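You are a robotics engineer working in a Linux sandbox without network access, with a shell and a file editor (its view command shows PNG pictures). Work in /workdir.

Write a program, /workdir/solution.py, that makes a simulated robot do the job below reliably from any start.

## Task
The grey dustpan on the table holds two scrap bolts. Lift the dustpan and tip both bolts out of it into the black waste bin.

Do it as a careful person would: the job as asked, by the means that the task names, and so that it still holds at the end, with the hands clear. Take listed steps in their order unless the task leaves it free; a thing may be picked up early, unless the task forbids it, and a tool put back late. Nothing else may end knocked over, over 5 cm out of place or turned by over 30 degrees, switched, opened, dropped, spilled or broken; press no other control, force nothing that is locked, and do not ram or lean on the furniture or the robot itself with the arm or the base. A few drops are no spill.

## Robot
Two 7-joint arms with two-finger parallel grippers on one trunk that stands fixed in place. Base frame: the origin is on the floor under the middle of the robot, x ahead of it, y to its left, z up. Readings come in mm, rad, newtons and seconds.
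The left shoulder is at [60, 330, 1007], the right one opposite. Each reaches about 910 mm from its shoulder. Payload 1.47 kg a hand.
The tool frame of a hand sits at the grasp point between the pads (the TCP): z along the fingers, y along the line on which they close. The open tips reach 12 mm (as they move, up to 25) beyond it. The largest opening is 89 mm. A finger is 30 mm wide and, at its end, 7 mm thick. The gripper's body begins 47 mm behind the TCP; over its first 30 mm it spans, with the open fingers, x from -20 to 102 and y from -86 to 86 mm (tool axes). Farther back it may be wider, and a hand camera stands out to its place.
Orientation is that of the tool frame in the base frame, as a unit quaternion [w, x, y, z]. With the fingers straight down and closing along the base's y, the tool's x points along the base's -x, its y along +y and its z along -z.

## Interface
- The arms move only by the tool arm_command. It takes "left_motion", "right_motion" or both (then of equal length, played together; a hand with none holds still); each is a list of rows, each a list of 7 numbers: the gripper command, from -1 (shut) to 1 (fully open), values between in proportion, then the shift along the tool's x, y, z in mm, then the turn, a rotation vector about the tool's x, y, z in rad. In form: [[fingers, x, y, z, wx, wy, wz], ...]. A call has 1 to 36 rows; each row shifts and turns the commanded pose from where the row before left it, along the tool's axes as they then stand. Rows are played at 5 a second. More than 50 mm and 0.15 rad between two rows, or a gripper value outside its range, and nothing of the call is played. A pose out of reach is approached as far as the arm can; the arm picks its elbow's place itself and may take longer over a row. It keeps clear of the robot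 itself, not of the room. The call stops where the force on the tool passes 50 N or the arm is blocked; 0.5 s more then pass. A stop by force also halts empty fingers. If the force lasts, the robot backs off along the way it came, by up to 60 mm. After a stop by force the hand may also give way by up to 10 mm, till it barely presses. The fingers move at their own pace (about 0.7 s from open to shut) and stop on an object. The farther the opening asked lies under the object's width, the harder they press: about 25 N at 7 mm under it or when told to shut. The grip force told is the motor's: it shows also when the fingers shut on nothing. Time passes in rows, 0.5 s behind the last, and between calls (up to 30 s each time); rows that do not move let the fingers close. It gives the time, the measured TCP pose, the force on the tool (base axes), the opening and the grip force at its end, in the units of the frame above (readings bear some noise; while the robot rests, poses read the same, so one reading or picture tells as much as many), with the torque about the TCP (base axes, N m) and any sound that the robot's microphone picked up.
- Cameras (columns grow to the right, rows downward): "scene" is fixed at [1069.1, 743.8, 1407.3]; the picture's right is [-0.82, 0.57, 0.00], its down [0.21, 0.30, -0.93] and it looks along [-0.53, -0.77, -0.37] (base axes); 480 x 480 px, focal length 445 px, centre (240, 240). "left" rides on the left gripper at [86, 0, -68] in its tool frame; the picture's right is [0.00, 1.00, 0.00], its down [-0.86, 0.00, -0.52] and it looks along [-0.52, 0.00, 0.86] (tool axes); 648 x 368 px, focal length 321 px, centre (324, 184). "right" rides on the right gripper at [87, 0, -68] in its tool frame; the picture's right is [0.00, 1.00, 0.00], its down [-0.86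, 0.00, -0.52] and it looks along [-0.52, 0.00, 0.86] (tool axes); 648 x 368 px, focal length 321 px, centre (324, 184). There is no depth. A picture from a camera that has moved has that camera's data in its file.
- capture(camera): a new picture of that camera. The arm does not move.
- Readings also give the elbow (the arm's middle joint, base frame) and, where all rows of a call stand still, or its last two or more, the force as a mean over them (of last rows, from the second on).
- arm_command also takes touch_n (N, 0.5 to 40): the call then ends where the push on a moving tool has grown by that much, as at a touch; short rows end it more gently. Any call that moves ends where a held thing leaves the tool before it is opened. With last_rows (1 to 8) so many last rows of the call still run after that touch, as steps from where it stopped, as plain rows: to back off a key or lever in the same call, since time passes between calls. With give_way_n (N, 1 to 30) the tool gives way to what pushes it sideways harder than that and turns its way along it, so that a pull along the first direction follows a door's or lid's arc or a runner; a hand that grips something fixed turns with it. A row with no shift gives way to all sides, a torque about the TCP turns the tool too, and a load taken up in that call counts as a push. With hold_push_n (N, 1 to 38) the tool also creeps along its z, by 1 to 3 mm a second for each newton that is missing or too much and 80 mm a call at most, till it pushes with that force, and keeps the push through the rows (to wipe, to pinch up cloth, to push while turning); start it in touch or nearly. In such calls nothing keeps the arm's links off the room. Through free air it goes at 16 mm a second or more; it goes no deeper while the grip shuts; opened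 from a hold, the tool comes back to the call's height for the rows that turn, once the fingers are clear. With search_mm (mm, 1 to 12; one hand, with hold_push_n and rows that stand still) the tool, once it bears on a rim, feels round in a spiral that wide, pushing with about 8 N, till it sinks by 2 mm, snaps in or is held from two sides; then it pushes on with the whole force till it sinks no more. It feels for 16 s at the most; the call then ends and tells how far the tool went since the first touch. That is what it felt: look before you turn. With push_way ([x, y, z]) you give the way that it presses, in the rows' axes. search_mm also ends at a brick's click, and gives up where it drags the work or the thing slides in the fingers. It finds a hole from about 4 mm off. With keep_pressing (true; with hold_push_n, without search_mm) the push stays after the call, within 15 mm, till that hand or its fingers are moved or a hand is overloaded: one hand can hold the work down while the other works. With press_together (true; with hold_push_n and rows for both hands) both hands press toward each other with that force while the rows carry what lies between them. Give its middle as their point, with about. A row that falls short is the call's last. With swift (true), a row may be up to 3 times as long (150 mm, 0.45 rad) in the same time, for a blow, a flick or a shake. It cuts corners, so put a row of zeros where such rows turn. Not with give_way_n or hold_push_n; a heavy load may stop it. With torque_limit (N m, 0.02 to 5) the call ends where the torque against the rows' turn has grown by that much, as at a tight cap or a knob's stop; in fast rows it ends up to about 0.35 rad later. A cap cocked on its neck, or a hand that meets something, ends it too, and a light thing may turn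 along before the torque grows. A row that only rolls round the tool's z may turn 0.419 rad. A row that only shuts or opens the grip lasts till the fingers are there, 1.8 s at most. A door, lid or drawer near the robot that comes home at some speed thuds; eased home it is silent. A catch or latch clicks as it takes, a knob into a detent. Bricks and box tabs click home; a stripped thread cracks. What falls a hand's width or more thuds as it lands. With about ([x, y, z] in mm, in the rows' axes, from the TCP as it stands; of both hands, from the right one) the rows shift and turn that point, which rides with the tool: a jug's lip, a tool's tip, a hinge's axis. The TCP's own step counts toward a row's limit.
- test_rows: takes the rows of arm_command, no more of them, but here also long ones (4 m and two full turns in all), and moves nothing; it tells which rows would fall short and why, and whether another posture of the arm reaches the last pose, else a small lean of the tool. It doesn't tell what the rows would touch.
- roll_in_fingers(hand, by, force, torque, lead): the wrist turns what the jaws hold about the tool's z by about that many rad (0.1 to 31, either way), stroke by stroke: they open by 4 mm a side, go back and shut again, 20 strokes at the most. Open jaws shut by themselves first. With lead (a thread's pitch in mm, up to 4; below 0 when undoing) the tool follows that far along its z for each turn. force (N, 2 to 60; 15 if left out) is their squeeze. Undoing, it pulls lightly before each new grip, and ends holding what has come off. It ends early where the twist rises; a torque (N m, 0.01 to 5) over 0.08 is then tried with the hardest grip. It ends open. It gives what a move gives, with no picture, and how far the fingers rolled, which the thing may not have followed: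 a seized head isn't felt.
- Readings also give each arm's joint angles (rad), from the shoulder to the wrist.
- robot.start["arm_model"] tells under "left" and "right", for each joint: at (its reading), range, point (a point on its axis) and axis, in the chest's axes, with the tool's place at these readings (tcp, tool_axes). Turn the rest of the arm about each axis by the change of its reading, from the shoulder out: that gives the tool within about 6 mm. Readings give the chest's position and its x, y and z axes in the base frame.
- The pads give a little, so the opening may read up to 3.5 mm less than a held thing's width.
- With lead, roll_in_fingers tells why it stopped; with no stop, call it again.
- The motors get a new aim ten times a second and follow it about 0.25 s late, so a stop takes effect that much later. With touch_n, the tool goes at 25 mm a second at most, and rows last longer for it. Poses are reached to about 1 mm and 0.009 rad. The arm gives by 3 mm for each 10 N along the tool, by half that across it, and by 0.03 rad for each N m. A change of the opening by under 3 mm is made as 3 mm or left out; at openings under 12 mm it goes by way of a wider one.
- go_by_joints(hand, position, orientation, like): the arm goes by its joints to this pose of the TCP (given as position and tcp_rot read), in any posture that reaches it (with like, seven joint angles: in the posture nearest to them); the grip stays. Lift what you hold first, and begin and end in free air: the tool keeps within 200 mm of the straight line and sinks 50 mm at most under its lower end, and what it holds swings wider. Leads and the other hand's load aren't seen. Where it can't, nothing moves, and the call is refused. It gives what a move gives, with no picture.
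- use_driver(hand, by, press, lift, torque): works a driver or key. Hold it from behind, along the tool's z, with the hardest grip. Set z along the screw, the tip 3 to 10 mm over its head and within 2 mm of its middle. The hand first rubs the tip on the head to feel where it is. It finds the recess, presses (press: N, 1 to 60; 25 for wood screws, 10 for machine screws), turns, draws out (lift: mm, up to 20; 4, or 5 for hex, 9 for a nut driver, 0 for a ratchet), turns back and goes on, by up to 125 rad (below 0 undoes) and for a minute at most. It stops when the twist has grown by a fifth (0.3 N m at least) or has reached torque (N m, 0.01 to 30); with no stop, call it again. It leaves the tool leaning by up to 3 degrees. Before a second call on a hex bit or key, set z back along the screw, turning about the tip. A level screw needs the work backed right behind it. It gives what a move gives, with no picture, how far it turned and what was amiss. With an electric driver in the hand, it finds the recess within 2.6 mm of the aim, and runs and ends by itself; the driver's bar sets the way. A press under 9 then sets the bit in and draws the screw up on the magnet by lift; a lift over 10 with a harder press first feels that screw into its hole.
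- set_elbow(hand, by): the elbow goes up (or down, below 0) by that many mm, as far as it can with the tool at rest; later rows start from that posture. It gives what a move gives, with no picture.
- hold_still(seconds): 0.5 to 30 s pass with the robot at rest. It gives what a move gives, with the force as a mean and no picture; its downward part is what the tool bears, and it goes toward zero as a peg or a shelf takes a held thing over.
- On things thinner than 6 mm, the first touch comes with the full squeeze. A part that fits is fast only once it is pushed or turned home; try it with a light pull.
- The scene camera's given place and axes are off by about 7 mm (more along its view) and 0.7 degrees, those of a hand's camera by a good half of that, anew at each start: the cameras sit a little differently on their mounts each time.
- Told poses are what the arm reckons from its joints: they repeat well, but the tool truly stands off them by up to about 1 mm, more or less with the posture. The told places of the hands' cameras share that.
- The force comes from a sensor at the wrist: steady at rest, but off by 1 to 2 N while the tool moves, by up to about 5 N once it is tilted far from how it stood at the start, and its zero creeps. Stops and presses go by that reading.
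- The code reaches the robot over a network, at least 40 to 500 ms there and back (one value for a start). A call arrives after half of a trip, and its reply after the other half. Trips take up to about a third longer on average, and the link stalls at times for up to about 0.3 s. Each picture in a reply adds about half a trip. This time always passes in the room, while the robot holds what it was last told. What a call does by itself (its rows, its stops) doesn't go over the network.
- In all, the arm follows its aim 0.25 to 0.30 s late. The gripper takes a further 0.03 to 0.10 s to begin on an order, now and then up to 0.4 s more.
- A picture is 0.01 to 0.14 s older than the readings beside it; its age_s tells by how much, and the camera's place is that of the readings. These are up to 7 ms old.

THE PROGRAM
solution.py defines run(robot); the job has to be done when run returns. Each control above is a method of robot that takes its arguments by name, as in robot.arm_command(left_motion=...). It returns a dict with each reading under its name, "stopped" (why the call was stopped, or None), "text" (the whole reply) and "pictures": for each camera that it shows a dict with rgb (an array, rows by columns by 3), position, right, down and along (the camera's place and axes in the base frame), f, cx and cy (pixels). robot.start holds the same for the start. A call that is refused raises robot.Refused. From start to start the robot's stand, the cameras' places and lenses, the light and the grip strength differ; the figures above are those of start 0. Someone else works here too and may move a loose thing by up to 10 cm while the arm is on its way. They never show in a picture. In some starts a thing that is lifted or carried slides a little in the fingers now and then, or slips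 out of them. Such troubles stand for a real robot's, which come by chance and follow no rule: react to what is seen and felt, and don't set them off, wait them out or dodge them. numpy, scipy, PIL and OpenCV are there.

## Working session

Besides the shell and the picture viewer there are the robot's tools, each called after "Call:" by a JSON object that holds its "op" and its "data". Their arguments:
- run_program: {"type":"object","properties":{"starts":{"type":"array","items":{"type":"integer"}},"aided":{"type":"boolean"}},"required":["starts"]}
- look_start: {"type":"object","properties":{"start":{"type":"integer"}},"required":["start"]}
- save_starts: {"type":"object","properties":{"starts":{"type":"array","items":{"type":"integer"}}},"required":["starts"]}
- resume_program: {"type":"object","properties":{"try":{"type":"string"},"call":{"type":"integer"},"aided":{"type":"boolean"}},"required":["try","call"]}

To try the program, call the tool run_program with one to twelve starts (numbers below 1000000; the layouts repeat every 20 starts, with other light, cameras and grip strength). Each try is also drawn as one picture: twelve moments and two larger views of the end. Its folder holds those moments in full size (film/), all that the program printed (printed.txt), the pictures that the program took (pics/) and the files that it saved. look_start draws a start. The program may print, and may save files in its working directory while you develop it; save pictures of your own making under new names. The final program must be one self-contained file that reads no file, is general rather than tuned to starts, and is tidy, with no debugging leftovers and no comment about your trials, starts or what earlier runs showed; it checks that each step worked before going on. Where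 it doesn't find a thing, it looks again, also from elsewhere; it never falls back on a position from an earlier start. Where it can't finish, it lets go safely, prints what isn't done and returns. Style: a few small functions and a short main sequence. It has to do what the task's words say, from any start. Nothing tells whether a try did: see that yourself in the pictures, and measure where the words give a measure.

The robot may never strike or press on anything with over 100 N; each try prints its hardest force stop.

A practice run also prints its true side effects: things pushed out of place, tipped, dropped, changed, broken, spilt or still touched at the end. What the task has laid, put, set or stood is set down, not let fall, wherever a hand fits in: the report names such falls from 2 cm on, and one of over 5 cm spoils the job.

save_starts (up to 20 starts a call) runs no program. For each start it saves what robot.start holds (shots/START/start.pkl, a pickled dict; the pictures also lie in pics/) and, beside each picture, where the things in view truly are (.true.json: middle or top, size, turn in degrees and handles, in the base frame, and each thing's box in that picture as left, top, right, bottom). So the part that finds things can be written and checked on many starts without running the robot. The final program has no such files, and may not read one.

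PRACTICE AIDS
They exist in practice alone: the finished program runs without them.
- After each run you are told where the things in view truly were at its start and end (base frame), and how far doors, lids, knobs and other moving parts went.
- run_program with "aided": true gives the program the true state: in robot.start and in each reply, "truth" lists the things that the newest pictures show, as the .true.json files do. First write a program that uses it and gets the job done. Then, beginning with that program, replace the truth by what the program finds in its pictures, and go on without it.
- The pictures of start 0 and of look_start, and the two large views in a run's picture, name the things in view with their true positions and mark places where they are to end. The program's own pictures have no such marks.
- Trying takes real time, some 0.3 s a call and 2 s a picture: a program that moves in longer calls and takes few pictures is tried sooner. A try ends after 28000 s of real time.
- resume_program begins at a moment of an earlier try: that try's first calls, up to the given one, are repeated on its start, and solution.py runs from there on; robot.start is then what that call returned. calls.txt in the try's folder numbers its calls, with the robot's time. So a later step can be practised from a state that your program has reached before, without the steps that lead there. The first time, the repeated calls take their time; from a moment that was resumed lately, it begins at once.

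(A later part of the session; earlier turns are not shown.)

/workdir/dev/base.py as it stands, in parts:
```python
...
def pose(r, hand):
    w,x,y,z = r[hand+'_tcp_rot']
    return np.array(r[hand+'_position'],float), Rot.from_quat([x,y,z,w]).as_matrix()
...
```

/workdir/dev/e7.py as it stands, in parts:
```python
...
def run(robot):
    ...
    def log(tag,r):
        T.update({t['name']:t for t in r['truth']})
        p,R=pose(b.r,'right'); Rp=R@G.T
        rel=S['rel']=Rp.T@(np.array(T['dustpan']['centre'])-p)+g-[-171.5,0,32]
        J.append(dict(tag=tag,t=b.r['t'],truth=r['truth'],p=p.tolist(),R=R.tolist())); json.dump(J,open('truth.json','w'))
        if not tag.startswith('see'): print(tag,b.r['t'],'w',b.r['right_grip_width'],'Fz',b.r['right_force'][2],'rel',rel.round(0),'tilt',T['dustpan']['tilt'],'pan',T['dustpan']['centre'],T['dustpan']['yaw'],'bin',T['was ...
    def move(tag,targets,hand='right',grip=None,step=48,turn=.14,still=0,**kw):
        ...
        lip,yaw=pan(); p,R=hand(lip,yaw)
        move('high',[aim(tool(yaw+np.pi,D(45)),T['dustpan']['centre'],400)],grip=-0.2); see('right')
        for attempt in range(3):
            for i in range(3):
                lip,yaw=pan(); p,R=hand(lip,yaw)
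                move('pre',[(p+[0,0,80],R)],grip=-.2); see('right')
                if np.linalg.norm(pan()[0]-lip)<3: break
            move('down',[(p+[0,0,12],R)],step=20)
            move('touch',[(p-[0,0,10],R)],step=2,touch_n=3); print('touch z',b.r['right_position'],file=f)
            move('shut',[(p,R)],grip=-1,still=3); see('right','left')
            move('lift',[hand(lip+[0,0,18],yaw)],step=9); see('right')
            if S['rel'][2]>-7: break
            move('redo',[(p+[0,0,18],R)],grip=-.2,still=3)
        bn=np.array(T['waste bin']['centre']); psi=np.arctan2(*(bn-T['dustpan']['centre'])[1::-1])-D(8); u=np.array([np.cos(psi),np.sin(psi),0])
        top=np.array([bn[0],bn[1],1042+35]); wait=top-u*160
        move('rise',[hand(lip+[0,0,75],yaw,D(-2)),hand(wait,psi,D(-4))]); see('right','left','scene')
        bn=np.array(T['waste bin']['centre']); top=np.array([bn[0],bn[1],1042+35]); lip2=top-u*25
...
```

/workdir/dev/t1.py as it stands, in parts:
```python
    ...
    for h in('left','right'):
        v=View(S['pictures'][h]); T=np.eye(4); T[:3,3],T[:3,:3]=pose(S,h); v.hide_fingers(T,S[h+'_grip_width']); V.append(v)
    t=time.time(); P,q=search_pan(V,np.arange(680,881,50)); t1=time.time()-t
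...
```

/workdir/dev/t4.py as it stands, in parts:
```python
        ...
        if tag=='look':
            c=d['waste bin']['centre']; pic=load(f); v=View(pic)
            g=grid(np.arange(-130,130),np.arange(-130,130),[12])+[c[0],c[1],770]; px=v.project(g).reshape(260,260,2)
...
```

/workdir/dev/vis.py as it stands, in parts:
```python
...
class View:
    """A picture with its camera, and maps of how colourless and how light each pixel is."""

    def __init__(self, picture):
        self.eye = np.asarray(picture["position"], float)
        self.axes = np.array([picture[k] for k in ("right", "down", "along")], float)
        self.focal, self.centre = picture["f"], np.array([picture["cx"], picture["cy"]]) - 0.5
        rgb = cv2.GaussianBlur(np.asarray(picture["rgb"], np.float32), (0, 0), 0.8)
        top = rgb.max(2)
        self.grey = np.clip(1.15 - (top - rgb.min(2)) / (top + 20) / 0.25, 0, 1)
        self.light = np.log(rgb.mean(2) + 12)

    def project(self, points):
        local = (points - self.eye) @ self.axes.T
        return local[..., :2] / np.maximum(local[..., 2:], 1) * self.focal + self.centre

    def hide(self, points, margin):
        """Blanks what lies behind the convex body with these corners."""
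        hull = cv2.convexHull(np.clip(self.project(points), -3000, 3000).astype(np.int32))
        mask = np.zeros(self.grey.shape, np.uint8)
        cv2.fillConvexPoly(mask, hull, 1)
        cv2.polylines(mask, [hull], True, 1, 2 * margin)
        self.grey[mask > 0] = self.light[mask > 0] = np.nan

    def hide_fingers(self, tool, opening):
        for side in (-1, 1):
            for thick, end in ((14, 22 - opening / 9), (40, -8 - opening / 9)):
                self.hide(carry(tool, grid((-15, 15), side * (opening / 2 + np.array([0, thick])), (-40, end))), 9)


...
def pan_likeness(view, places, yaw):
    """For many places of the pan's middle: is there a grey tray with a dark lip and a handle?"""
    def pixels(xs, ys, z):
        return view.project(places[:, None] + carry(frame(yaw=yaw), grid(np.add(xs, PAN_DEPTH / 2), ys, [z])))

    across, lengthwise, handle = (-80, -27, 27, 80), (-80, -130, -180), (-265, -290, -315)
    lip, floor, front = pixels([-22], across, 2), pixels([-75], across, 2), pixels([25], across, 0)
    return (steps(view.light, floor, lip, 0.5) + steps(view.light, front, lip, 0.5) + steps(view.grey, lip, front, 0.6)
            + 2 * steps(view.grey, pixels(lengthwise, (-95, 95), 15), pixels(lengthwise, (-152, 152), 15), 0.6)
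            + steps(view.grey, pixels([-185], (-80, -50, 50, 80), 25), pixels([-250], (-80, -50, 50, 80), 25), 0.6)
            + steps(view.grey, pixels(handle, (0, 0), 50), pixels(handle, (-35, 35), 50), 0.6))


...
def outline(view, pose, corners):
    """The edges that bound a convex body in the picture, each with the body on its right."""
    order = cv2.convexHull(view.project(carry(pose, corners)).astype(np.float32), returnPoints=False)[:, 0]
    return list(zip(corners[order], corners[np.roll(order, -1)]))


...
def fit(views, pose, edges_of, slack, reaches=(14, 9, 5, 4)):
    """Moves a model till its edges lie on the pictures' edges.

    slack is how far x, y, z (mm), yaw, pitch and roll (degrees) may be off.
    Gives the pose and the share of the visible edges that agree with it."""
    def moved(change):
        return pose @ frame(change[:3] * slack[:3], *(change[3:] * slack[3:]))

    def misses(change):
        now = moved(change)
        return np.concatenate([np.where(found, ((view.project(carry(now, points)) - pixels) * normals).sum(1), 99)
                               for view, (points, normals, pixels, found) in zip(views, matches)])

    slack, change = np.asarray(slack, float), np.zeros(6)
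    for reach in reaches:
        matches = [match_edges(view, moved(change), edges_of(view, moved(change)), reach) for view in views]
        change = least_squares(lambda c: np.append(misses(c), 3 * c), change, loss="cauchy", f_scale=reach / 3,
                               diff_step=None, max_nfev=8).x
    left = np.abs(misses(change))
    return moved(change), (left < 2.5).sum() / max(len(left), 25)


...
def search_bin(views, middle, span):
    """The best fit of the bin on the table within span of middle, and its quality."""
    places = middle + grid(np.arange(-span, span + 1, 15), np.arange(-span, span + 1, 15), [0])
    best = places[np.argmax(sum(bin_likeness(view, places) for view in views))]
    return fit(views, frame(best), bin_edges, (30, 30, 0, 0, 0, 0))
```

View /workdir/view/m.png

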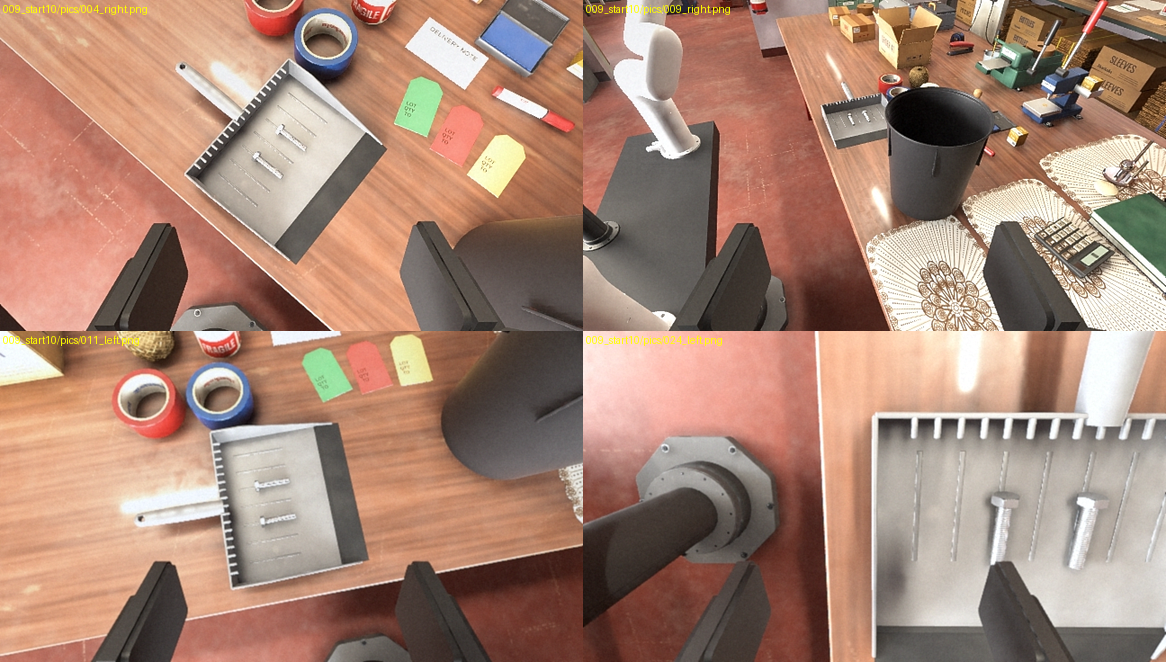

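```bash
cd /workdir; cat > dev/core.py <<'E'
"""Tips the bolts out of the dustpan into the waste bin and puts the dustpan back.

The right hand pinches the pan's side wall and pours over the lip; the left hand only watches.
Lengths are in mm, angles in degrees, and poses are 4 x 4 matrices.
"""
import cv2
import numpy as np
from numpy.linalg import inv, norm
from scipy.optimize import least_squares
from scipy.spatial.transform import Rotation

# The pan's frame: origin under the middle of the lip, x out of the mouth, z up.
PAN_HALF, PAN_DEPTH, WALL_TOP, WALL_KINK, LIP_STRIP = 122.5, 215.0, 50.0, 170.0, 45.0
PAN_MIDDLE = np.array([-PAN_DEPTH / 2, 0, 0])
PAN_BODY = np.array([[x, side * PAN_HALF, z] for side in (-1, 1) for x, z in
                     ((0, 1), (-WALL_KINK, WALL_TOP), (-PAN_DEPTH, WALL_TOP), (-PAN_DEPTH, 1))])
HANDLE_ROOT, HANDLE_END, HANDLE_HALF = np.array([-235.0, 0, 45]), np.array([-325.0, 0, 54]), 11.0
PINCH = np.array([-145.0, -121, 34])  # the TCP on the right wall, its tips just over the pan's floor

# The bin's frame: origin under its middle.
BIN_RIM, BIN_FOOT, BIN_HEIGHT = 120.0, 95.0, 272.0
RING = np.array([[np.cos(a), np.sin(a), 0] for a in np.linspace(0, 2 * np.pi, 48, endpoint=False)])
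BIN_BODY = np.vstack([RING * BIN_FOOT, RING * BIN_RIM + [0, 0, BIN_HEIGHT]])

BOLTS = 2
OPEN, AJAR, SHUT = 1.0, -0.1, -1.0
SHOULDER = np.array([60.0, -330, 1007])
UP = np.array([0.0, 0, 1])
GOOD_FIT = 0.5


class Setback(Exception):
    """A step did not work; the job can go on after a fresh look."""


class Stuck(Exception):
    """The job cannot go on."""


# ---------------------------------------------------------------- geometry

def frame(place=(0, 0, 0), yaw=0.0, pitch=0.0, roll=0.0):
    """A pose; a positive pitch lowers the x axis."""
    pose = np.eye(4)
    pose[:3, :3] = Rotation.from_euler("ZYX", [yaw, pitch, roll], degrees=True).as_matrix()
    pose[:3, 3] = place
    return pose


def carry(pose, points):
    return np.asarray(points, float) @ pose[:3, :3].T + pose[:3, 3]


def raised(pose, height):
    return frame(UP * height) @ pose


def bearing(way):
    return np.degrees(np.arctan2(way[1], way[0]))


def apart(one, other):
    """How far the corners of the pan at one pose lie from those at the other, seen from above."""
    return norm((carry(one, PAN_BODY) - carry(other, PAN_BODY))[:, :2], axis=1).max()


def grid(*axes):
    return np.stack(np.meshgrid(*axes, indexing="ij"), -1).reshape(-1, len(axes)).astype(float)


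# ---------------------------------------------------------------- seeing

class View:
    """A picture with its camera, and maps of how colourless and how light each pixel is."""

    def __init__(self, picture):
        self.eye = np.asarray(picture["position"], float)
        self.axes = np.array([picture[k] for k in ("right", "down", "along")], float)
        self.focal, self.centre = picture["f"], np.array([picture["cx"], picture["cy"]]) - 0.5
        rgb = cv2.GaussianBlur(np.asarray(picture["rgb"], np.float32), (0, 0), 0.8)
        top = rgb.max(2)
        self.grey = np.clip(1.15 - (top - rgb.min(2)) / (top + 20) / 0.25, 0, 1)
        self.light = np.log(rgb.mean(2) + 12)

    def project(self, points):
        local = (points - self.eye) @ self.axes.T
        return local[..., :2] / np.maximum(local[..., 2:], 1) * self.focal + self.centre

    def hide(self, points, margin):
        """Blanks what lies behind the convex body with these corners."""
        if ((points - self.eye) @ self.axes[2]).min() > 5:
            hull = cv2.convexHull(self.project(points).astype(np.int32))
            mask = cv2.fillConvexPoly(np.zeros(self.grey.shape, np.uint8), hull, 1)
            cv2.polylines(mask, [hull], True, 1, 2 * margin)
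            self.grey[mask > 0] = self.light[mask > 0] = np.nan


def sample(image, pixels):
    """The image's values at a table of pixels, NaN outside it."""
    return cv2.remap(image, pixels.astype(np.float32), None, cv2.INTER_LINEAR, borderValue=np.nan)


def steps(image, inside, outside):
    """For each row of pixel pairs: how surely the image is higher inside than outside, -1 to 1."""
    return np.nan_to_num(np.clip((sample(image, inside) - sample(image, outside)) / 0.6, -1, 1)).mean(-1)


def pan_likeness(view, places, yaw):
    """For many places of the pan's middle: is there a grey tray with a dark lip and a handle?"""
    def pixels(xs, ys, z):
        return view.project(places[:, None] + carry(frame(yaw=yaw), grid(xs, ys, [z]) - PAN_MIDDLE))

    across, lengthwise, handle = (-80, -40, 40, 80), (-80, -130, -180), (-265, -290, -315)
    lip, floor, front = pixels([-22], across, 2), pixels([-75], across, 2), pixels([25], across, 0)
    return (steps(view.light, floor, lip) + steps(view.light, front, lip) + steps(view.grey, lip, front)
            + 2 * steps(view.grey, pixels(lengthwise, (-95, 95), 15), pixels(lengthwise, (-152, 152), 15))
            + steps(view.grey, pixels([-185], across, 25), pixels([-250], across, 25))
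            + steps(view.grey, pixels(handle, (0, 0), 50), pixels(handle, (-35, 35), 50)))


def bin_likeness(view, places):
    """For many places of the bin: is there a dark, colourless cone on a lighter ground?"""
    toward = (view.eye - places) * [1, 1, 0]
    toward /= norm(toward, axis=1, keepdims=True) + 1e-6
    spots = [(a, share) for a in (-90, 90) for share in (0.05, 0.35, 0.65)]
    spots += [(a, 0) for a in (-45, 0, 45)] + [(a, 1) for a in range(0, 360, 45)]
    inside, outside = (view.project(np.stack(
        [places + carry(frame(yaw=a), toward) * (BIN_FOOT + share * (BIN_RIM - BIN_FOOT) + gap)
         + UP * share * BIN_HEIGHT for a, share in spots], 1)) for gap in (-22, 22))
    return steps(view.light, outside, inside) + steps(view.grey, inside, outside)


def outline(view, pose, corners):
    """The edges that bound a convex body in the picture, each with the body on its right."""
    order = cv2.convexHull(view.project(carry(pose, corners)).astype(np.float32), returnPoints=False)[:, 0]
    return zip(corners[order], corners[np.roll(order, -1)])


def pan_edges(view, pose):
    """Edges as (start, end, map): across each, its map falls from the right side to the left."""
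    side = np.cross(HANDLE_END - HANDLE_ROOT, carry(inv(pose), view.eye) - HANDLE_ROOT)
    side *= HANDLE_HALF / norm(side)
    return [(start, end, view.grey) for start, end in outline(view, pose, PAN_BODY)] + [
        (HANDLE_END + side, HANDLE_ROOT + side, view.grey), (HANDLE_ROOT - side, HANDLE_END - side, view.grey),
        (np.array([-LIP_STRIP, 100, 3]), np.array([-LIP_STRIP, -100, 3]), view.light)]


def bin_edges(view, pose):
    dark = 0.5 * view.grey - view.light
    return [(start, end, dark) for start, end in outline(view, pose, BIN_BODY)]


def match_edges(view, pose, edges, reach):
    """Gives points on the model's visible edges, their normals, and the picture's edge for each.

    Distances in the picture count in pixels, or in mm where the model is near."""
    points, normals, profiles = [], [], []
    offsets = np.arange(-reach - 2, reach + 3)
    for start, end, image in edges:
        count = max(1, int(norm(end - start) / 9))
        along = start + (end - start) * (np.arange(count)[:, None] + 0.5) / count
        way = np.diff(view.project(carry(pose, [start, end])), axis=0)[0]
        unit = np.maximum(1, view.focal / norm(carry(pose, along) - view.eye, axis=1, keepdims=True))
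        points.append(along)
        normals.append(unit * [way[1], -way[0]] / (norm(way) + 1e-9))
        profiles.append(sample(image, view.project(carry(pose, along))[:, None] + offsets[:, None] * normals[-1][:, None]))
    points, normals, profiles = np.vstack(points), np.vstack(normals), np.vstack(profiles)
    fall = (profiles[:, :-4] + profiles[:, 1:-3] - profiles[:, 3:-1] - profiles[:, 4:]) / 2
    seen = ~np.isnan(fall[:, reach])
    points, normals, fall, offsets = points[seen], normals[seen], np.nan_to_num(fall[seen]), offsets[2:-2]
    best = np.argmax(fall * (1 - 0.5 * (offsets / reach) ** 2), axis=1)
    top = fall[np.arange(len(best)), best, None]
    peak = np.clip(fall - 0.6 * top, 0, None) * (abs(offsets - offsets[best, None]) < 3)
    shift = np.where(top[:, 0] > 0.2, peak @ offsets / (peak.sum(1) + 1e-9), np.nan)
    return points, normals / (normals ** 2).sum(1, keepdims=True), view.project(carry(pose, points)) + shift[:, None] * normals


def fit(views, pose, edges_of, slack):
    """Moves a model till its edges lie on the pictures' edges; slack is how far x, y, z and yaw may be off.

    Gives the pose and the share of the visible edges that agree with it."""
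    def moved(change):
        return pose @ frame(change[:3] * slack[:3], change[3] * slack[3])

    def misses(change):
        now = moved(change)
        return np.nan_to_num(np.concatenate([((view.project(carry(now, points)) - pixels) * normals).sum(1)
                                             for view, (points, normals, pixels) in zip(views, matches)]), nan=99)

    change = np.zeros(4)
    for reach in (24, 15, 9, 5, 4):
        matches = [match_edges(view, moved(change), edges_of(view, moved(change)), reach) for view in views]
        change = least_squares(lambda c: np.append(misses(c), 3 * c), change, loss="cauchy", f_scale=reach / 3, max_nfev=8).x
    rest = abs(misses(change))
    return moved(change), (rest < 3).sum() / max(len(rest), 25)


def search_pan(views, heights):
    """The best fit of the pan anywhere in front of the robot at about these heights, and its quality."""
    places, yaws = grid(np.arange(300, 1001, 25), np.arange(-600, 701, 25), heights), np.arange(-180, 180, 12)
    scores = np.array([sum(pan_likeness(view, places, yaw) for view in views) for yaw in yaws])
    fits = []
    for _ in range(4):
        turn, spot = np.unravel_index(scores.argmax(), scores.shape)
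        fits.append(fit(views, frame(places[spot], yaws[turn]) @ frame(-PAN_MIDDLE), pan_edges, (30, 30, 30, 10)))
        scores[:, norm(places - places[spot], axis=1) < 40] = -np.inf
    return max(fits, key=lambda found: found[1])


def search_bin(views, middle, span):
    """The best fit of the bin on the table within span of middle, and its quality."""
    places = middle + grid(np.arange(-span, span + 1, 15), np.arange(-span, span + 1, 15), [0])
    best = places[np.argmax(sum(bin_likeness(view, places) for view in views))]
    return fit(views, frame(best), bin_edges, (30, 30, 0, 0))


def find_bolts(view, pose, on_floor, least):
    """The places, in the frame of pose, of bars that stand out by at least this much from a plain floor."""
    spots = grid(np.arange(-240, 121), np.arange(-140, 141), [9]).reshape(361, 281, 3)
    patch = sample(view.light, view.project(carry(pose, spots)))
    ground = cv2.medianBlur(np.uint8(np.nan_to_num(patch, nan=np.nanmedian(patch)) * 45), 35) / 45
    contrast = np.nan_to_num(np.minimum(abs(patch - ground), 4 * least)) * on_floor(spots[..., 0], spots[..., 1])
    bars = [cv2.line(np.zeros((61, 61)), *np.int32(30.5 + np.outer((-19, 19), ring[:2])).tolist(), 1, 10) for ring in RING[:24:2]]
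    found = []
    while len(found) < BOLTS:
        scores = np.array([cv2.filter2D(contrast, -1, bar / bar.sum(), borderType=cv2.BORDER_CONSTANT) for bar in bars])
        turn, row, column = np.unravel_index(scores.argmax(), scores.shape)
        if scores.max() < least:
            break
        found.append(spots[row, column])
        cv2.line(contrast, *np.int32([column, row] + np.outer((-28, 28), RING[2 * turn, :2])).tolist(), 0, 18)
    return found


def bolts_in_pan(view, pan):
    view.hide(carry(pan, grid((-PAN_DEPTH, 18 - PAN_DEPTH), (-PAN_HALF, PAN_HALF), [WALL_TOP])), 2)
    for wall in np.split(PAN_BODY, 2):
        view.hide(carry(pan, wall[:3]), 2)
    return find_bolts(view, pan, lambda x, y: (abs(y) < PAN_HALF - 5) & (x > 8 - PAN_DEPTH) & (x < -LIP_STRIP - 6), 0.06)


def bolts_in_bin(view, waste_bin):
    return find_bolts(view, waste_bin, lambda x, y: np.hypot(x, y) < BIN_FOOT + 10, 0.1)


def measure_slide(before, after, pan):
    """How the pan has moved in the fingers between two pictures of that hand's camera, as a pose in its own frame.

    The ribs and the teeth of the first picture, where the pan stood at this pose, are sought in the second."""
    marks = np.vstack([grid(np.arange(-200, -135, 4), np.arange(-105, -5), [3]),
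                       grid(np.arange(-215, -198), np.arange(-112, -35), [WALL_TOP - 1])])
    old, new = (np.tanh((cv2.GaussianBlur(view.light, (0, 0), 1.5) - cv2.GaussianBlur(view.light, (0, 0), 6)) / 0.04)
                for view in (before, after))
    pattern = sample(old, before.project(carry(pan, marks))[None])[0]
    strong = np.flatnonzero(abs(pattern) > 0.4)[::3]
    pivot, shift, pitch = np.array([-185, 0, 20]), np.array([0, 0, -8]), 4
    for along, down, turn in ((12, 15, 8), (3, 4, 6), (1, 1.5, 3)):
        shifts = shift + grid(np.linspace(-along, along, 9), [0], np.linspace(-down, down, 11))
        pitches = pitch + np.linspace(-turn, turn, 7)
        scores = np.array([np.nan_to_num(sample(new, before.project(carry(
            pan, carry(frame(pivot, pitch=p), marks[strong] - pivot) + shifts[:, None])))) @ pattern[strong] for p in pitches])
        row, column = np.unravel_index(scores.argmax(), scores.shape)
        pitch, shift = pitches[row], shifts[column]
    return frame(pivot + shift, pitch=pitch) @ frame(-pivot), scores.max() / (pattern[strong] ** 2).sum()


# ---------------------------------------------------------------- moving

class Arms:
    """The robot with its latest readings, and the hold that the right hand has on the pan, if any."""

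    def __init__(self, robot):
        self.robot, self.readings, self.fingers = robot, robot.start, OPEN
        self.hold = None

    def tool(self, hand="right"):
        pose = frame(self.readings[hand + "_position"])
        pose[:3, :3] = Rotation.from_quat(np.roll(self.readings[hand + "_tcp_rot"], -1)).as_matrix()
        return pose

    def rows(self, poses, step, turn, hand="right"):
        """Rows that lead the tool through these poses in straight lines."""
        rows, now = [], self.tool(hand)
        for pose in poses:
            change = inv(now) @ pose
            spin = Rotation.from_matrix(change[:3, :3]).as_rotvec()
            count = int(np.ceil(max(norm(change[:3, 3]) / step, norm(spin) / turn, 1)))
            for done in range(count):
                shift = Rotation.from_rotvec(-spin * done / count).apply(change[:3, 3] / count)
                rows.append([self.fingers, *shift.tolist(), *(spin / count).tolist()])
            now = pose
        return rows

    def reaches(self, poses):
        return "every row is in reach" in self.robot.test_rows(right_motion=self.rows(poses, 4000, 2))["text"]

    def move(self, poses, hand="right", step=48, rest=0, **options):
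        """Moves through the poses; tells whether it ended early at a touch that was asked for."""
        rows = self.rows(poses, step, 0.145, hand) + [[self.fingers, 0, 0, 0, 0, 0, 0]] * rest
        for first in range(0, len(rows), 36):
            self.readings = self.robot.arm_command(**{hand + "_motion": rows[first:first + 36]}, **options)
            stopped = self.readings["stopped"] or ""
            if self.hold and ("left the tool" in stopped or self.readings["right_grip_width"] < 1):
                self.hold = None
                raise Setback("the pan slipped out of the fingers")
            if "as much as was asked" in stopped:
                return True
            if stopped:
                raise Setback(stopped)
        return False

    def set_fingers(self, fingers):
        self.fingers = fingers
        self.move([], rest=3)

    def picture(self, camera):
        return View(self.robot.capture(camera=camera)["pictures"][camera])

    def look(self, camera):
        """A new view, with the robot's own parts and what it holds blanked."""
        view = self.picture(camera)
        if camera != "scene":
            gap = self.readings[camera + "_grip_width"]
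            for side, thick, end in ((-1, 14, 25), (1, 14, 25), (-1, 40, -8), (1, 40, -8)):
                finger = grid((-15, 15), (side * gap / 2, side * (gap / 2 + thick)), (-40, end - gap / 9))
                view.hide(carry(self.tool(camera), finger), 9)
        if camera != "right":
            wrist = carry(self.tool(), grid((-60, 60), (-60, 60), (-300, -150)))
            view.hide(np.vstack([wrist, self.readings["right_elbow"] + grid(*[(-60, 60)] * 3)]), 3)
            view.hide(np.vstack([wrist, carry(self.tool(), grid((-25, 105), (-70, 70), (-90, -20)))]), 3)
        if self.hold:
            pan = self.tool() @ inv(self.hold.grip)
            view.hide(carry(pan, PAN_BODY), 6)
            view.hide(carry(pan, [HANDLE_ROOT, HANDLE_END]), 12)
        return view


class Hold:
    """The right hand's hold on the pan: grip is the tool's pose in the pan's frame."""

    def __init__(self, arms, grip):
        self.arms, self.grip, self.first_grip = arms, grip, grip
        self.taken_from, self.first_view = arms.tool() @ inv(grip), arms.picture("right")

    def bring(self, pan_poses, **options):
        return self.arms.move([pose @ self.grip for pose in pan_poses], **options)

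    def check(self):
        """Corrects the grip for any slide in the fingers, and tells how far the pan has sunk in them."""
        slide, match = measure_slide(self.first_view, self.arms.picture("right"), self.taken_from)
        if match < 0.35:
            return np.inf
        self.grip = inv(slide) @ self.first_grip
        return self.grip[2, 3] - self.first_grip[2, 3]


# ---------------------------------------------------------------- steps of the job

def overlook(spot):
    """A pose of the right tool, higher than the bin, from which its camera looks down on this spot of the table."""
    return frame(spot, bearing(spot - SHOULDER), -42, 180) @ frame((160, 0, -340))


def inspect(arms, spot, search, middle, name):
    """Looks at a thing from above, and from other places till it is found. Gives its pose and the close view."""
    spots = [spot + offset for offset in ((0, 0, 0), (-60, 200, 0), (-60, -200, 0), (100, 0, 0), (-100, -400, 0))]
    for _ in range(8):
        arms.move([overlook(spots[0])])
        views = [arms.look("right"), arms.look("left")]
        pose, quality = search(views)
        place = carry(pose, middle)
        if quality > GOOD_FIT and norm(place - spots[0]) < 70:
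            return pose, views[0]
        spots = [place] * bool(quality > GOOD_FIT) + spots[1:]
        if not spots:
            break
    raise Stuck(f"the {name} is not to be seen standing on the table")


def survey(arms):
    """Parks the left hand where it sees the table, and gives a first idea of where the pan and the bin are."""
    arms.move([frame((450, 600, 1300), -70, -78, 180)], "left")
    heights = np.arange(680, 881, 50)
    views = [arms.look("right"), arms.look("left")]
    pan, quality = search_pan(views, heights)
    if quality < GOOD_FIT:
        pan, _ = inspect(arms, np.array([650, 0, heights[-1]]), lambda seen: search_pan(seen, heights), PAN_MIDDLE, "dustpan")
    return pan, search_bin(views, np.array([650, 0, pan[2, 3]]), 600)[0]


def inspect_bin(arms, waste_bin):
    """The bin's pose and the bolts in it."""
    spot = waste_bin[:3, 3]
    waste_bin, view = inspect(arms, spot, lambda views: search_bin(views, spot, 450), (0, 0, 0), "waste bin")
    return waste_bin, bolts_in_bin(view, waste_bin)


def inspect_pan(arms, pan):
    """The pan's pose and the bolts in it."""
    spot = carry(pan, PAN_MIDDLE)
    pan, view = inspect(arms, spot, lambda views: search_pan(views, spot[2:]), PAN_MIDDLE, "dustpan")
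    return pan, bolts_in_pan(view, pan)


def choose_grip(arms, pan, waste_bin):
    """A grip on the pan's wall that the arm reaches with its wrist clear of the bin."""
    for lean in (45, 35, 55, 20, 5):
        grip = frame(PINCH, 180, -lean, 180)
        wrist = carry(inv(waste_bin) @ pan @ grip, grid([0], [0], (-80, -170, -260)))
        if norm(wrist[:, :2], axis=1).min() > BIN_RIM + 85 and arms.reaches([raised(pan, 80) @ grip, pan @ grip]):
            return grip
    raise Stuck("the dustpan lies where the hand cannot take it")


def take_pan(arms, pan, waste_bin):
    """Comes down over the pan's wall, feels for its floor and shuts the fingers."""
    grip = choose_grip(arms, pan, waste_bin)
    arms.fingers = AJAR
    arms.move([raised(pan, 200) @ grip, raised(pan, 80) @ grip])
    near, quality = fit([arms.look("right")], pan, pan_edges, (30, 30, 0, 5))
    if quality < GOOD_FIT or apart(near, pan) > 25:
        raise Setback("the pan is no longer where it was seen")
    arms.move([raised(near, 60) @ grip, raised(near, 18) @ grip], step=22)
    if not arms.move([raised(near, -22) @ grip], step=2.5, touch_n=3):
        raise Setback("the fingers did not feel the pan's floor")
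    arms.move([raised(arms.tool(), 2.5)])
    arms.set_fingers(SHUT)
    if not 1 < arms.readings["right_grip_width"] < 6:
        raise Setback("the fingers did not shut on the pan's wall")
    arms.hold = Hold(arms, grip)


def lift_off(hold):
    hold.bring([raised(hold.taken_from, 18)], step=9)
    if hold.check() > 6:
        raise Setback("the pan did not come up with the fingers")


def clear_of_bin(pan, waste_bin):
    """The pan over this place, higher than the things around it and out from under the bin's rim."""
    axis = carry(inv(pan), waste_bin[:3, 3]) * [1, 1, 0]
    away = np.clip(axis, (-PAN_DEPTH, -PAN_HALF, 0), (0, PAN_HALF, 0)) - axis
    return pan @ frame(away / norm(away) * max(0, BIN_RIM + 40 - norm(away)) + UP * 75, pitch=-2)


def pour_path(waste_bin, heading, aim):
    """Poses of the pan: waiting before the bin, tipping over it with the line y = aim over its middle, and leaving."""
    def at(back, height, pitch):
        return raised(waste_bin, BIN_HEIGHT + height) @ frame(yaw=heading) @ frame((-back, -aim, 0), pitch=pitch)

    return (at(BIN_RIM + 40, 42, -5), [at(25, 42, 4)] + [at(25, 35, pitch) for pitch in range(12, 93, 8)],
            [at(25 + (84 - pitch) * 1.7, 45, pitch) for pitch in range(84, -5, -8)])


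def plan_pour(arms, waste_bin, bolts):
    """A pour that the arm reaches. Bolts roll away from the fingers when the pan sags, so the aim allows for that."""
    aim = (min([bolt[1] for bolt in bolts] + [PAN_HALF - 50]) + PAN_HALF - 20) / 2 if bolts else 25
    straight = bearing(waste_bin[:3, 3] - carry(arms.hold.taken_from, PAN_MIDDLE + [0, aim, 0]))
    for turn in (0, -12, 12, -25, 25, -40):
        wait, tipping, leaving = pour_path(waste_bin, straight + turn, aim)
        if arms.reaches([pose @ arms.hold.grip for pose in [wait] + tipping]):
            return wait, tipping, leaving
    raise Setback("the arm cannot tip the pan over the bin from this hold")


def pour(arms, waste_bin, bolts):
    """Lifts the pan to the bin, makes sure of the hold and of the bin's place, and tips it upright."""
    hold = arms.hold
    wait, tipping, leaving = plan_pour(arms, waste_bin, bolts)
    lift_off(hold)
    hold.bring([clear_of_bin(hold.taken_from, waste_bin), wait])
    if hold.check() > 14:
        raise Setback("the pan has slid too far in the fingers")
    seen, quality = search_bin([arms.look("left"), arms.look("scene")], waste_bin[:3, 3], 135)
    if quality > GOOD_FIT and norm(seen - waste_bin) > 30:
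        wait, tipping, leaving = plan_pour(arms, seen, bolts)
    hold.bring(tipping, rest=1)
    hold.bring(leaving)


def put_down(arms, place, waste_bin):
    """Brings the held pan to this place and lowers it, level, till it rests."""
    hold = arms.hold
    if apart(arms.tool() @ inv(hold.grip), place) > 20 or arms.tool()[2, 3] > place[2, 3] + 110:
        hold.bring([clear_of_bin(place, waste_bin), raised(place, 45)])
        hold.check()
    if not hold.bring([raised(place, 14), raised(place, -12)], step=5, touch_n=3):
        raise Setback("the pan did not come to rest on the table")


def withdraw(arms):
    """Opens the fingers and takes the hand up, higher than the bin."""
    arms.hold = None
    ...


def run(robot):
    pass
E
```

```text
(no output)
```

```bash
cd /workdir; python - <<'E'
s=open('dev/core.py').read()
i=s.index('def survey(arms):'); j=s.index('def inspect_bin(')
s=s[:i]+'''def survey(arms):
    """Parks the left hand where it sees the table, and gives a first idea of where the pan and the bin are."""
    arms.move([frame((450, 600, 1300), -70, -78, 180)], "left")
    views = [arms.look("right"), arms.look("left")]
    pan, quality = search_pan(views, TABLE_HEIGHTS)
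    if quality < GOOD_FIT:
        pan, _ = inspect(arms, AHEAD + UP * TABLE_HEIGHTS[-1], lambda seen: search_pan(seen, TABLE_HEIGHTS), PAN_MIDDLE, "dustpan")
    waste_bin, quality = search_bin(views, AHEAD + UP * pan[2, 3], 450)
    return pan, waste_bin if quality > GOOD_FIT else frame(AHEAD + UP * pan[2, 3])


'''+s[j:]
s=s.replace('GOOD_FIT = 0.5\n','AHEAD, TABLE_HEIGHTS = np.array([700.0, 0, 0]), np.arange(680, 881, 50)  # where to begin looking\nGOOD_FIT = 0.5\nROUNDS = 8\n')
s=s.replace("    for _ in range(8):\n        arms.move([overlook","    arms.fingers = OPEN\n    for _ in range(8):\n        arms.move([overlook")
s=s.replace("arms.move([raised(pan, 200) @ grip, raised(pan, 80) @ grip])","arms.move([raised(pan, 80) @ grip])")
i=s.index('def lift_off(hold):')
s=s[:i]+'''def clear_of_bin(pan, waste_bin):
    """The pan over this place, higher than the things around it and out from under the bin's rim."""
    axis = carry(inv(pan), waste_bin[:3, 3]) * [1, 1, 0]
    away = np.clip(axis, (-PAN_DEPTH, -PAN_HALF, 0), (0, PAN_HALF, 0)) - axis
    return pan @ frame(away / (norm(away) + 1e-6) * max(0, BIN_RIM + 40 - norm(away)) + UP * 75, pitch=-2)


def lift(hold, waste_bin, *onward):
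    """Raises the pan a little, makes sure that it has come along, and carries it on."""
    hold.bring([raised(hold.taken_from, 18)], step=9)
    if hold.check() > 6:
        raise Setback("the pan did not come up with the fingers")
    hold.bring([clear_of_bin(hold.taken_from, waste_bin), *onward])


def plan_pour(arms, waste_bin, bolts):
    """Poses of the pan that the arm reaches: one before the bin, then those that tip it upright about its lip.

    The bolts roll away from the fingers if the pan sags, so the aim lies between them and the far wall."""
    aim = (min((bolt[1] for bolt in bolts), default=-50) + PAN_HALF - 25) / 2
    straight = bearing(waste_bin[:3, 3] - carry(arms.hold.taken_from, PAN_MIDDLE + [0, aim, 0]))
    stages = [(BIN_RIM + 40, 42, -5), (25, 42, 4)] + [(25, 35, pitch) for pitch in range(12, 93, 8)]
    for turn in (0, -12, 12, -25, 25, -40):
        path = [raised(waste_bin, BIN_HEIGHT + height) @ frame(yaw=straight + turn) @ frame((-back, -aim, 0), pitch=pitch)
                for back, height, pitch in stages]
        if arms.reaches([pose @ arms.hold.grip for pose in path]):
            return path
    raise Setback("the arm cannot tip the pan over the bin from this hold")


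def pour(arms, waste_bin, bolts):
    """Lifts the pan to the bin, makes sure of the hold and of the bin's place, and tips it."""
    path = plan_pour(arms, waste_bin, bolts)
    lift(arms.hold, waste_bin, path[0])
    if arms.hold.check() > 14:
        raise Setback("the pan has slid too far in the fingers")
    seen, quality = search_bin([arms.look("left"), arms.look("scene")], waste_bin[:3, 3], 135)
    if quality > GOOD_FIT and norm(seen - waste_bin) > 30:
        waste_bin[:] = seen
        path = plan_pour(arms, waste_bin, bolts)
    arms.hold.bring(path[1:], rest=1)


def way_from_bin(pan, waste_bin):
    """Poses that level the pan about its lip while they draw it back from over the bin; none if it is not there."""
    if norm((pan - waste_bin)[:2, 3]) > BIN_RIM + 10:
        return []
    level = frame(pan[:3, 3] + UP * 10, bearing(pan[:3, 1]) - 90)
    pitch = np.degrees(np.arctan2(-pan[2, 0], pan[2, 2]))
    return [level @ frame((-140 * share, 0, 0), pitch=pitch * (1 - share)) for share in np.linspace(0, 1, 13)[1:]]


def put_down(hold, home, waste_bin):
    """Lowers the pan, level, till it rests: at home, or where it was taken if it has hardly left the table."""
    place = hold.taken_from
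    if hold.arms.tool()[2, 3] > carry(place, PINCH)[2] + 25:
        place = home
        hold.bring(way_from_bin(hold.pan(), waste_bin) + [clear_of_bin(place, waste_bin), raised(place, 50)])
        hold.check()
    if not hold.bring([raised(place, 12), raised(place, -20)], step=5, touch_n=3):
        raise Setback("the pan did not come to rest on the table")


def let_go(arms, home, waste_bin):
    """Puts the pan down if it is held, opens the fingers and takes the hand up over the height of the bin."""
    for _ in range(3):
        try:
            if arms.hold:
                put_down(arms.hold, home, waste_bin)
            break
        except Setback as why:
            print("Setback:", why)
    arms.hold = None
    arms.set_fingers(AJAR)
    arms.move([raised(arms.tool(), max(0, waste_bin[2, 3] + BIN_HEIGHT + 80 - arms.tool()[2, 3]))])


def empty_pan(arms):
    """Looks, acts and looks again till the pan is empty and back in its place. Gives the bolts seen in the bin."""
    pan, waste_bin = survey(arms)
    home, tipped = None, False
    for _ in range(ROUNDS):
        waste_bin, binned = inspect_bin(arms, waste_bin)
        pan, bolts = inspect_pan(arms, pan)
        emptied = tipped and (len(binned) == BOLTS or not bolts)
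        if emptied and apart(pan, home) < 40:
            return binned
        try:
            take_pan(arms, pan, waste_bin)
            home = arms.hold.taken_from if home is None else home
            if emptied:
                lift(arms.hold, waste_bin)
            else:
                pour(arms, waste_bin, bolts)
                tipped = True
        except Setback as why:
            print("Setback:", why)
        finally:
            let_go(arms, home, waste_bin)
    raise Stuck("the dustpan is not back in its place" if emptied else "the dustpan has not been emptied")


def run(robot):
    try:
        binned = empty_pan(Arms(robot))
        if len(binned) < BOLTS:
            raise Stuck(f"the dustpan is empty, but only {len(binned)} of the bolts can be seen in the bin")
        print("Done: both bolts are in the bin, and the dustpan is back on the table.")
    except (Stuck, Setback, robot.Refused) as why:
        print("Not done:", why)
'''
s=s.replace('''    def bring(self, pan_poses, **options):''','''    def pan(self):
        return self.arms.tool() @ inv(self.grip)

    def bring(self, pan_poses, **options):''')
s=s.replace("pan = self.tool() @ inv(self.hold.grip)\n            view","pan = self.hold.pan()\n            view")
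open('dev/core.py','w').write(s)
E
cat > dev/harness.py <<'E'


# ======== dev harness
import pickle as _pk, time as _time
_L = {}
def _log(*a):
    print(*a, file=_L['f'], flush=True)
def _d(T): return [round(float(v)) for v in T[:3, 3]], round(bearing(T[:3, 0]), 1)
def _truth(name): return [t for t in _L['truth'] if t['name'] == name]
def _true_pan():
    t = _L['last'].get('dustpan')
    return frame([*t['centre'][:2], 770], t['yaw']) @ frame((171.5, 0, 0)) if t else np.eye(4)
def _true_bin():
    t = _L['last'].get('waste bin')
    return frame([*t['centre'][:2], 770]) if t else np.eye(4)
class _Robot:
    def __init__(s, robot): s.robot, s.start, s.Refused = robot, robot.start, robot.Refused
    def __getattr__(s, name):
        def call(**kw):
            if name == 'arm_command' and INJECT: kw = INJECT(s, kw)
            r = getattr(s.robot, name)(**kw)
            _L['truth'] = r.get('truth', []); _L['last'].update({t['name']: t for t in _L['truth']})
            if name == 'arm_command':
                p = _L['last'].get('dustpan', {}); _L['r'] = r
                _log('   mv', r['t'], len(list(kw.values())[0]), [round(v) for v in r['right_position']], 'w', r['right_grip_width'], 'Fz', r['right_force'][2], 'pan', p.get('centre'), p.get('yaw'), p.get('tilt'),
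                     'bin', _d(_true_bin())[0][:2], [[round(v) for v in t['centre']] for t in _truth('bolt')], r.get('heard', ''), (r['stopped'] or '')[:75], 'OUT-OF-REACH' * ('out of reach' in r['text']))
            if name == 'test_rows' and 'every row' not in r['text']: _log('   test', r['text'][:150])
            if name == 'capture':
                _L['caps'].append(dict(camera=kw['camera'], truth=_L['truth'], stack=list(_L['stack']), r={k: v for k, v in _L['r'].items() if k != 'pictures'}))
                _pk.dump(_L['caps'], open('caps.pkl', 'wb'))
            return r
        return call
def _wrap(name, show, owner=None):
    f = getattr(owner, name) if owner else globals()[name]
    def g(*a, **k):
        t = _time.process_time(); _L['stack'].append(name)
        try: r = f(*a, **k)
        except (Setback, Stuck) as e:
            _log(name, 'RAISED', e); raise
        finally: _L['stack'].pop()
        if show: _log(name, show(r, *a), f'{_time.process_time() - t:.2f}s')
        return r
    setattr(owner, name, g) if owner else globals().__setitem__(name, g)
_wrap('search_pan', lambda r, *a: ('err', _d(inv(_true_pan()) @ r[0]), 'q', round(r[1], 2)))
_wrap('search_bin', lambda r, *a: ('err', _d(inv(_true_bin()) @ r[0])[0], 'q', round(r[1], 2), 'span', a[2]))
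_wrap('bolts_in_pan', lambda r, v, pan: ([b[:2].tolist() for b in r], 'true', [carry(inv(pan), t['centre']).round().tolist() for t in _truth('bolt')]))
_wrap('bolts_in_bin', lambda r, v, pan: ([b[:2].tolist() for b in r], 'true', [carry(inv(pan), t['centre']).round().tolist() for t in _truth('bolt')]))
_wrap('measure_slide', lambda r, *a: ('pinch', (carry(r[0], PINCH) - PINCH).round(1).tolist(), 'pitch', round(np.degrees(np.arcsin(-r[0][2, 0])), 1), 'match', round(r[1], 2)))
_wrap('choose_grip', lambda r, *a: round(np.degrees(np.arcsin(r[2, 0]))))
_wrap('take_pan', lambda r, arms, *a: ('err', _d(inv(_true_pan()) @ arms.hold.taken_from)))
_wrap('plan_pour', lambda r, *a: _d(r[1]))
for _n in ('survey', 'inspect_bin', 'inspect_pan', 'pour', 'lift', 'put_down', 'let_go'): _wrap(_n, None)
_fit = fit
def fit(views, pose, edges_of, slack):
    r = _fit(views, pose, edges_of, slack)
    if _L['stack'][-1] == 'take_pan': _log('near fit err', _d(inv(_true_pan()) @ r[0]), 'q', round(r[1], 2))
    return r
INJECT = None
_run = run
def run(robot):
    _L.update(f=open('log.txt', 'w'), truth=[], last={}, caps=[], stack=[], r=robot.start)
    _run(_Robot(robot))
E
cat dev/core.py dev/harness.py > solution.py; python -c "import solution"
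```

```text
(no output)
```

Call:
{"op": "run_program", "data": {"starts": [10,2], "aided": true}}

```text
start 10: the program ran to its end; ended at 58 s after 36 calls; force stops 0; side effects: none; picture: runs/010_start10/film.png
truly, at the start (base frame, mm): dustpan middle [690.0, 258.0, 802.0], turned -90.0 degrees; waste bin middle [755.0, -186.0, 906.0], turned -90.0 degrees; bolt middle [720.0, 220.0, 782.0], turned -90.0 degrees; bolt middle [660.0, 220.0, 782.0], turned -90.0 degrees
truly, at the end (base frame, mm): dustpan middle [690.0, 259.0, 802.0], turned -90.0 degrees; waste bin middle [755.0, -186.0, 906.0], turned -90.0 degrees
Done: both bolts are in the bin, and the dustpan is back on the table.

start 2: the program ran to its end; ended at 51 s after 36 calls; force stops 0; side effects: none; picture: runs/010_start2/film.png
truly, at the start (base frame, mm): dustpan middle [690.0, 208.0, 802.0], turned -90.0 degrees; waste bin middle [755.0, -236.0, 906.0], turned -90.0 degrees; bolt middle [720.0, 170.0, 782.0], turned -90.0 degrees; bolt middle [660.0, 170.0, 782.0], turned -90.0 degrees
truly, at the end (base frame, mm): dustpan middle [688.0, 207.0, 802.0], turned -89.0 degrees; waste bin middle [755.0, -239.0, 906.0], turned -90.0 degrees
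Done: both bolts are in the bin, and the dustpan is back on the table.
```

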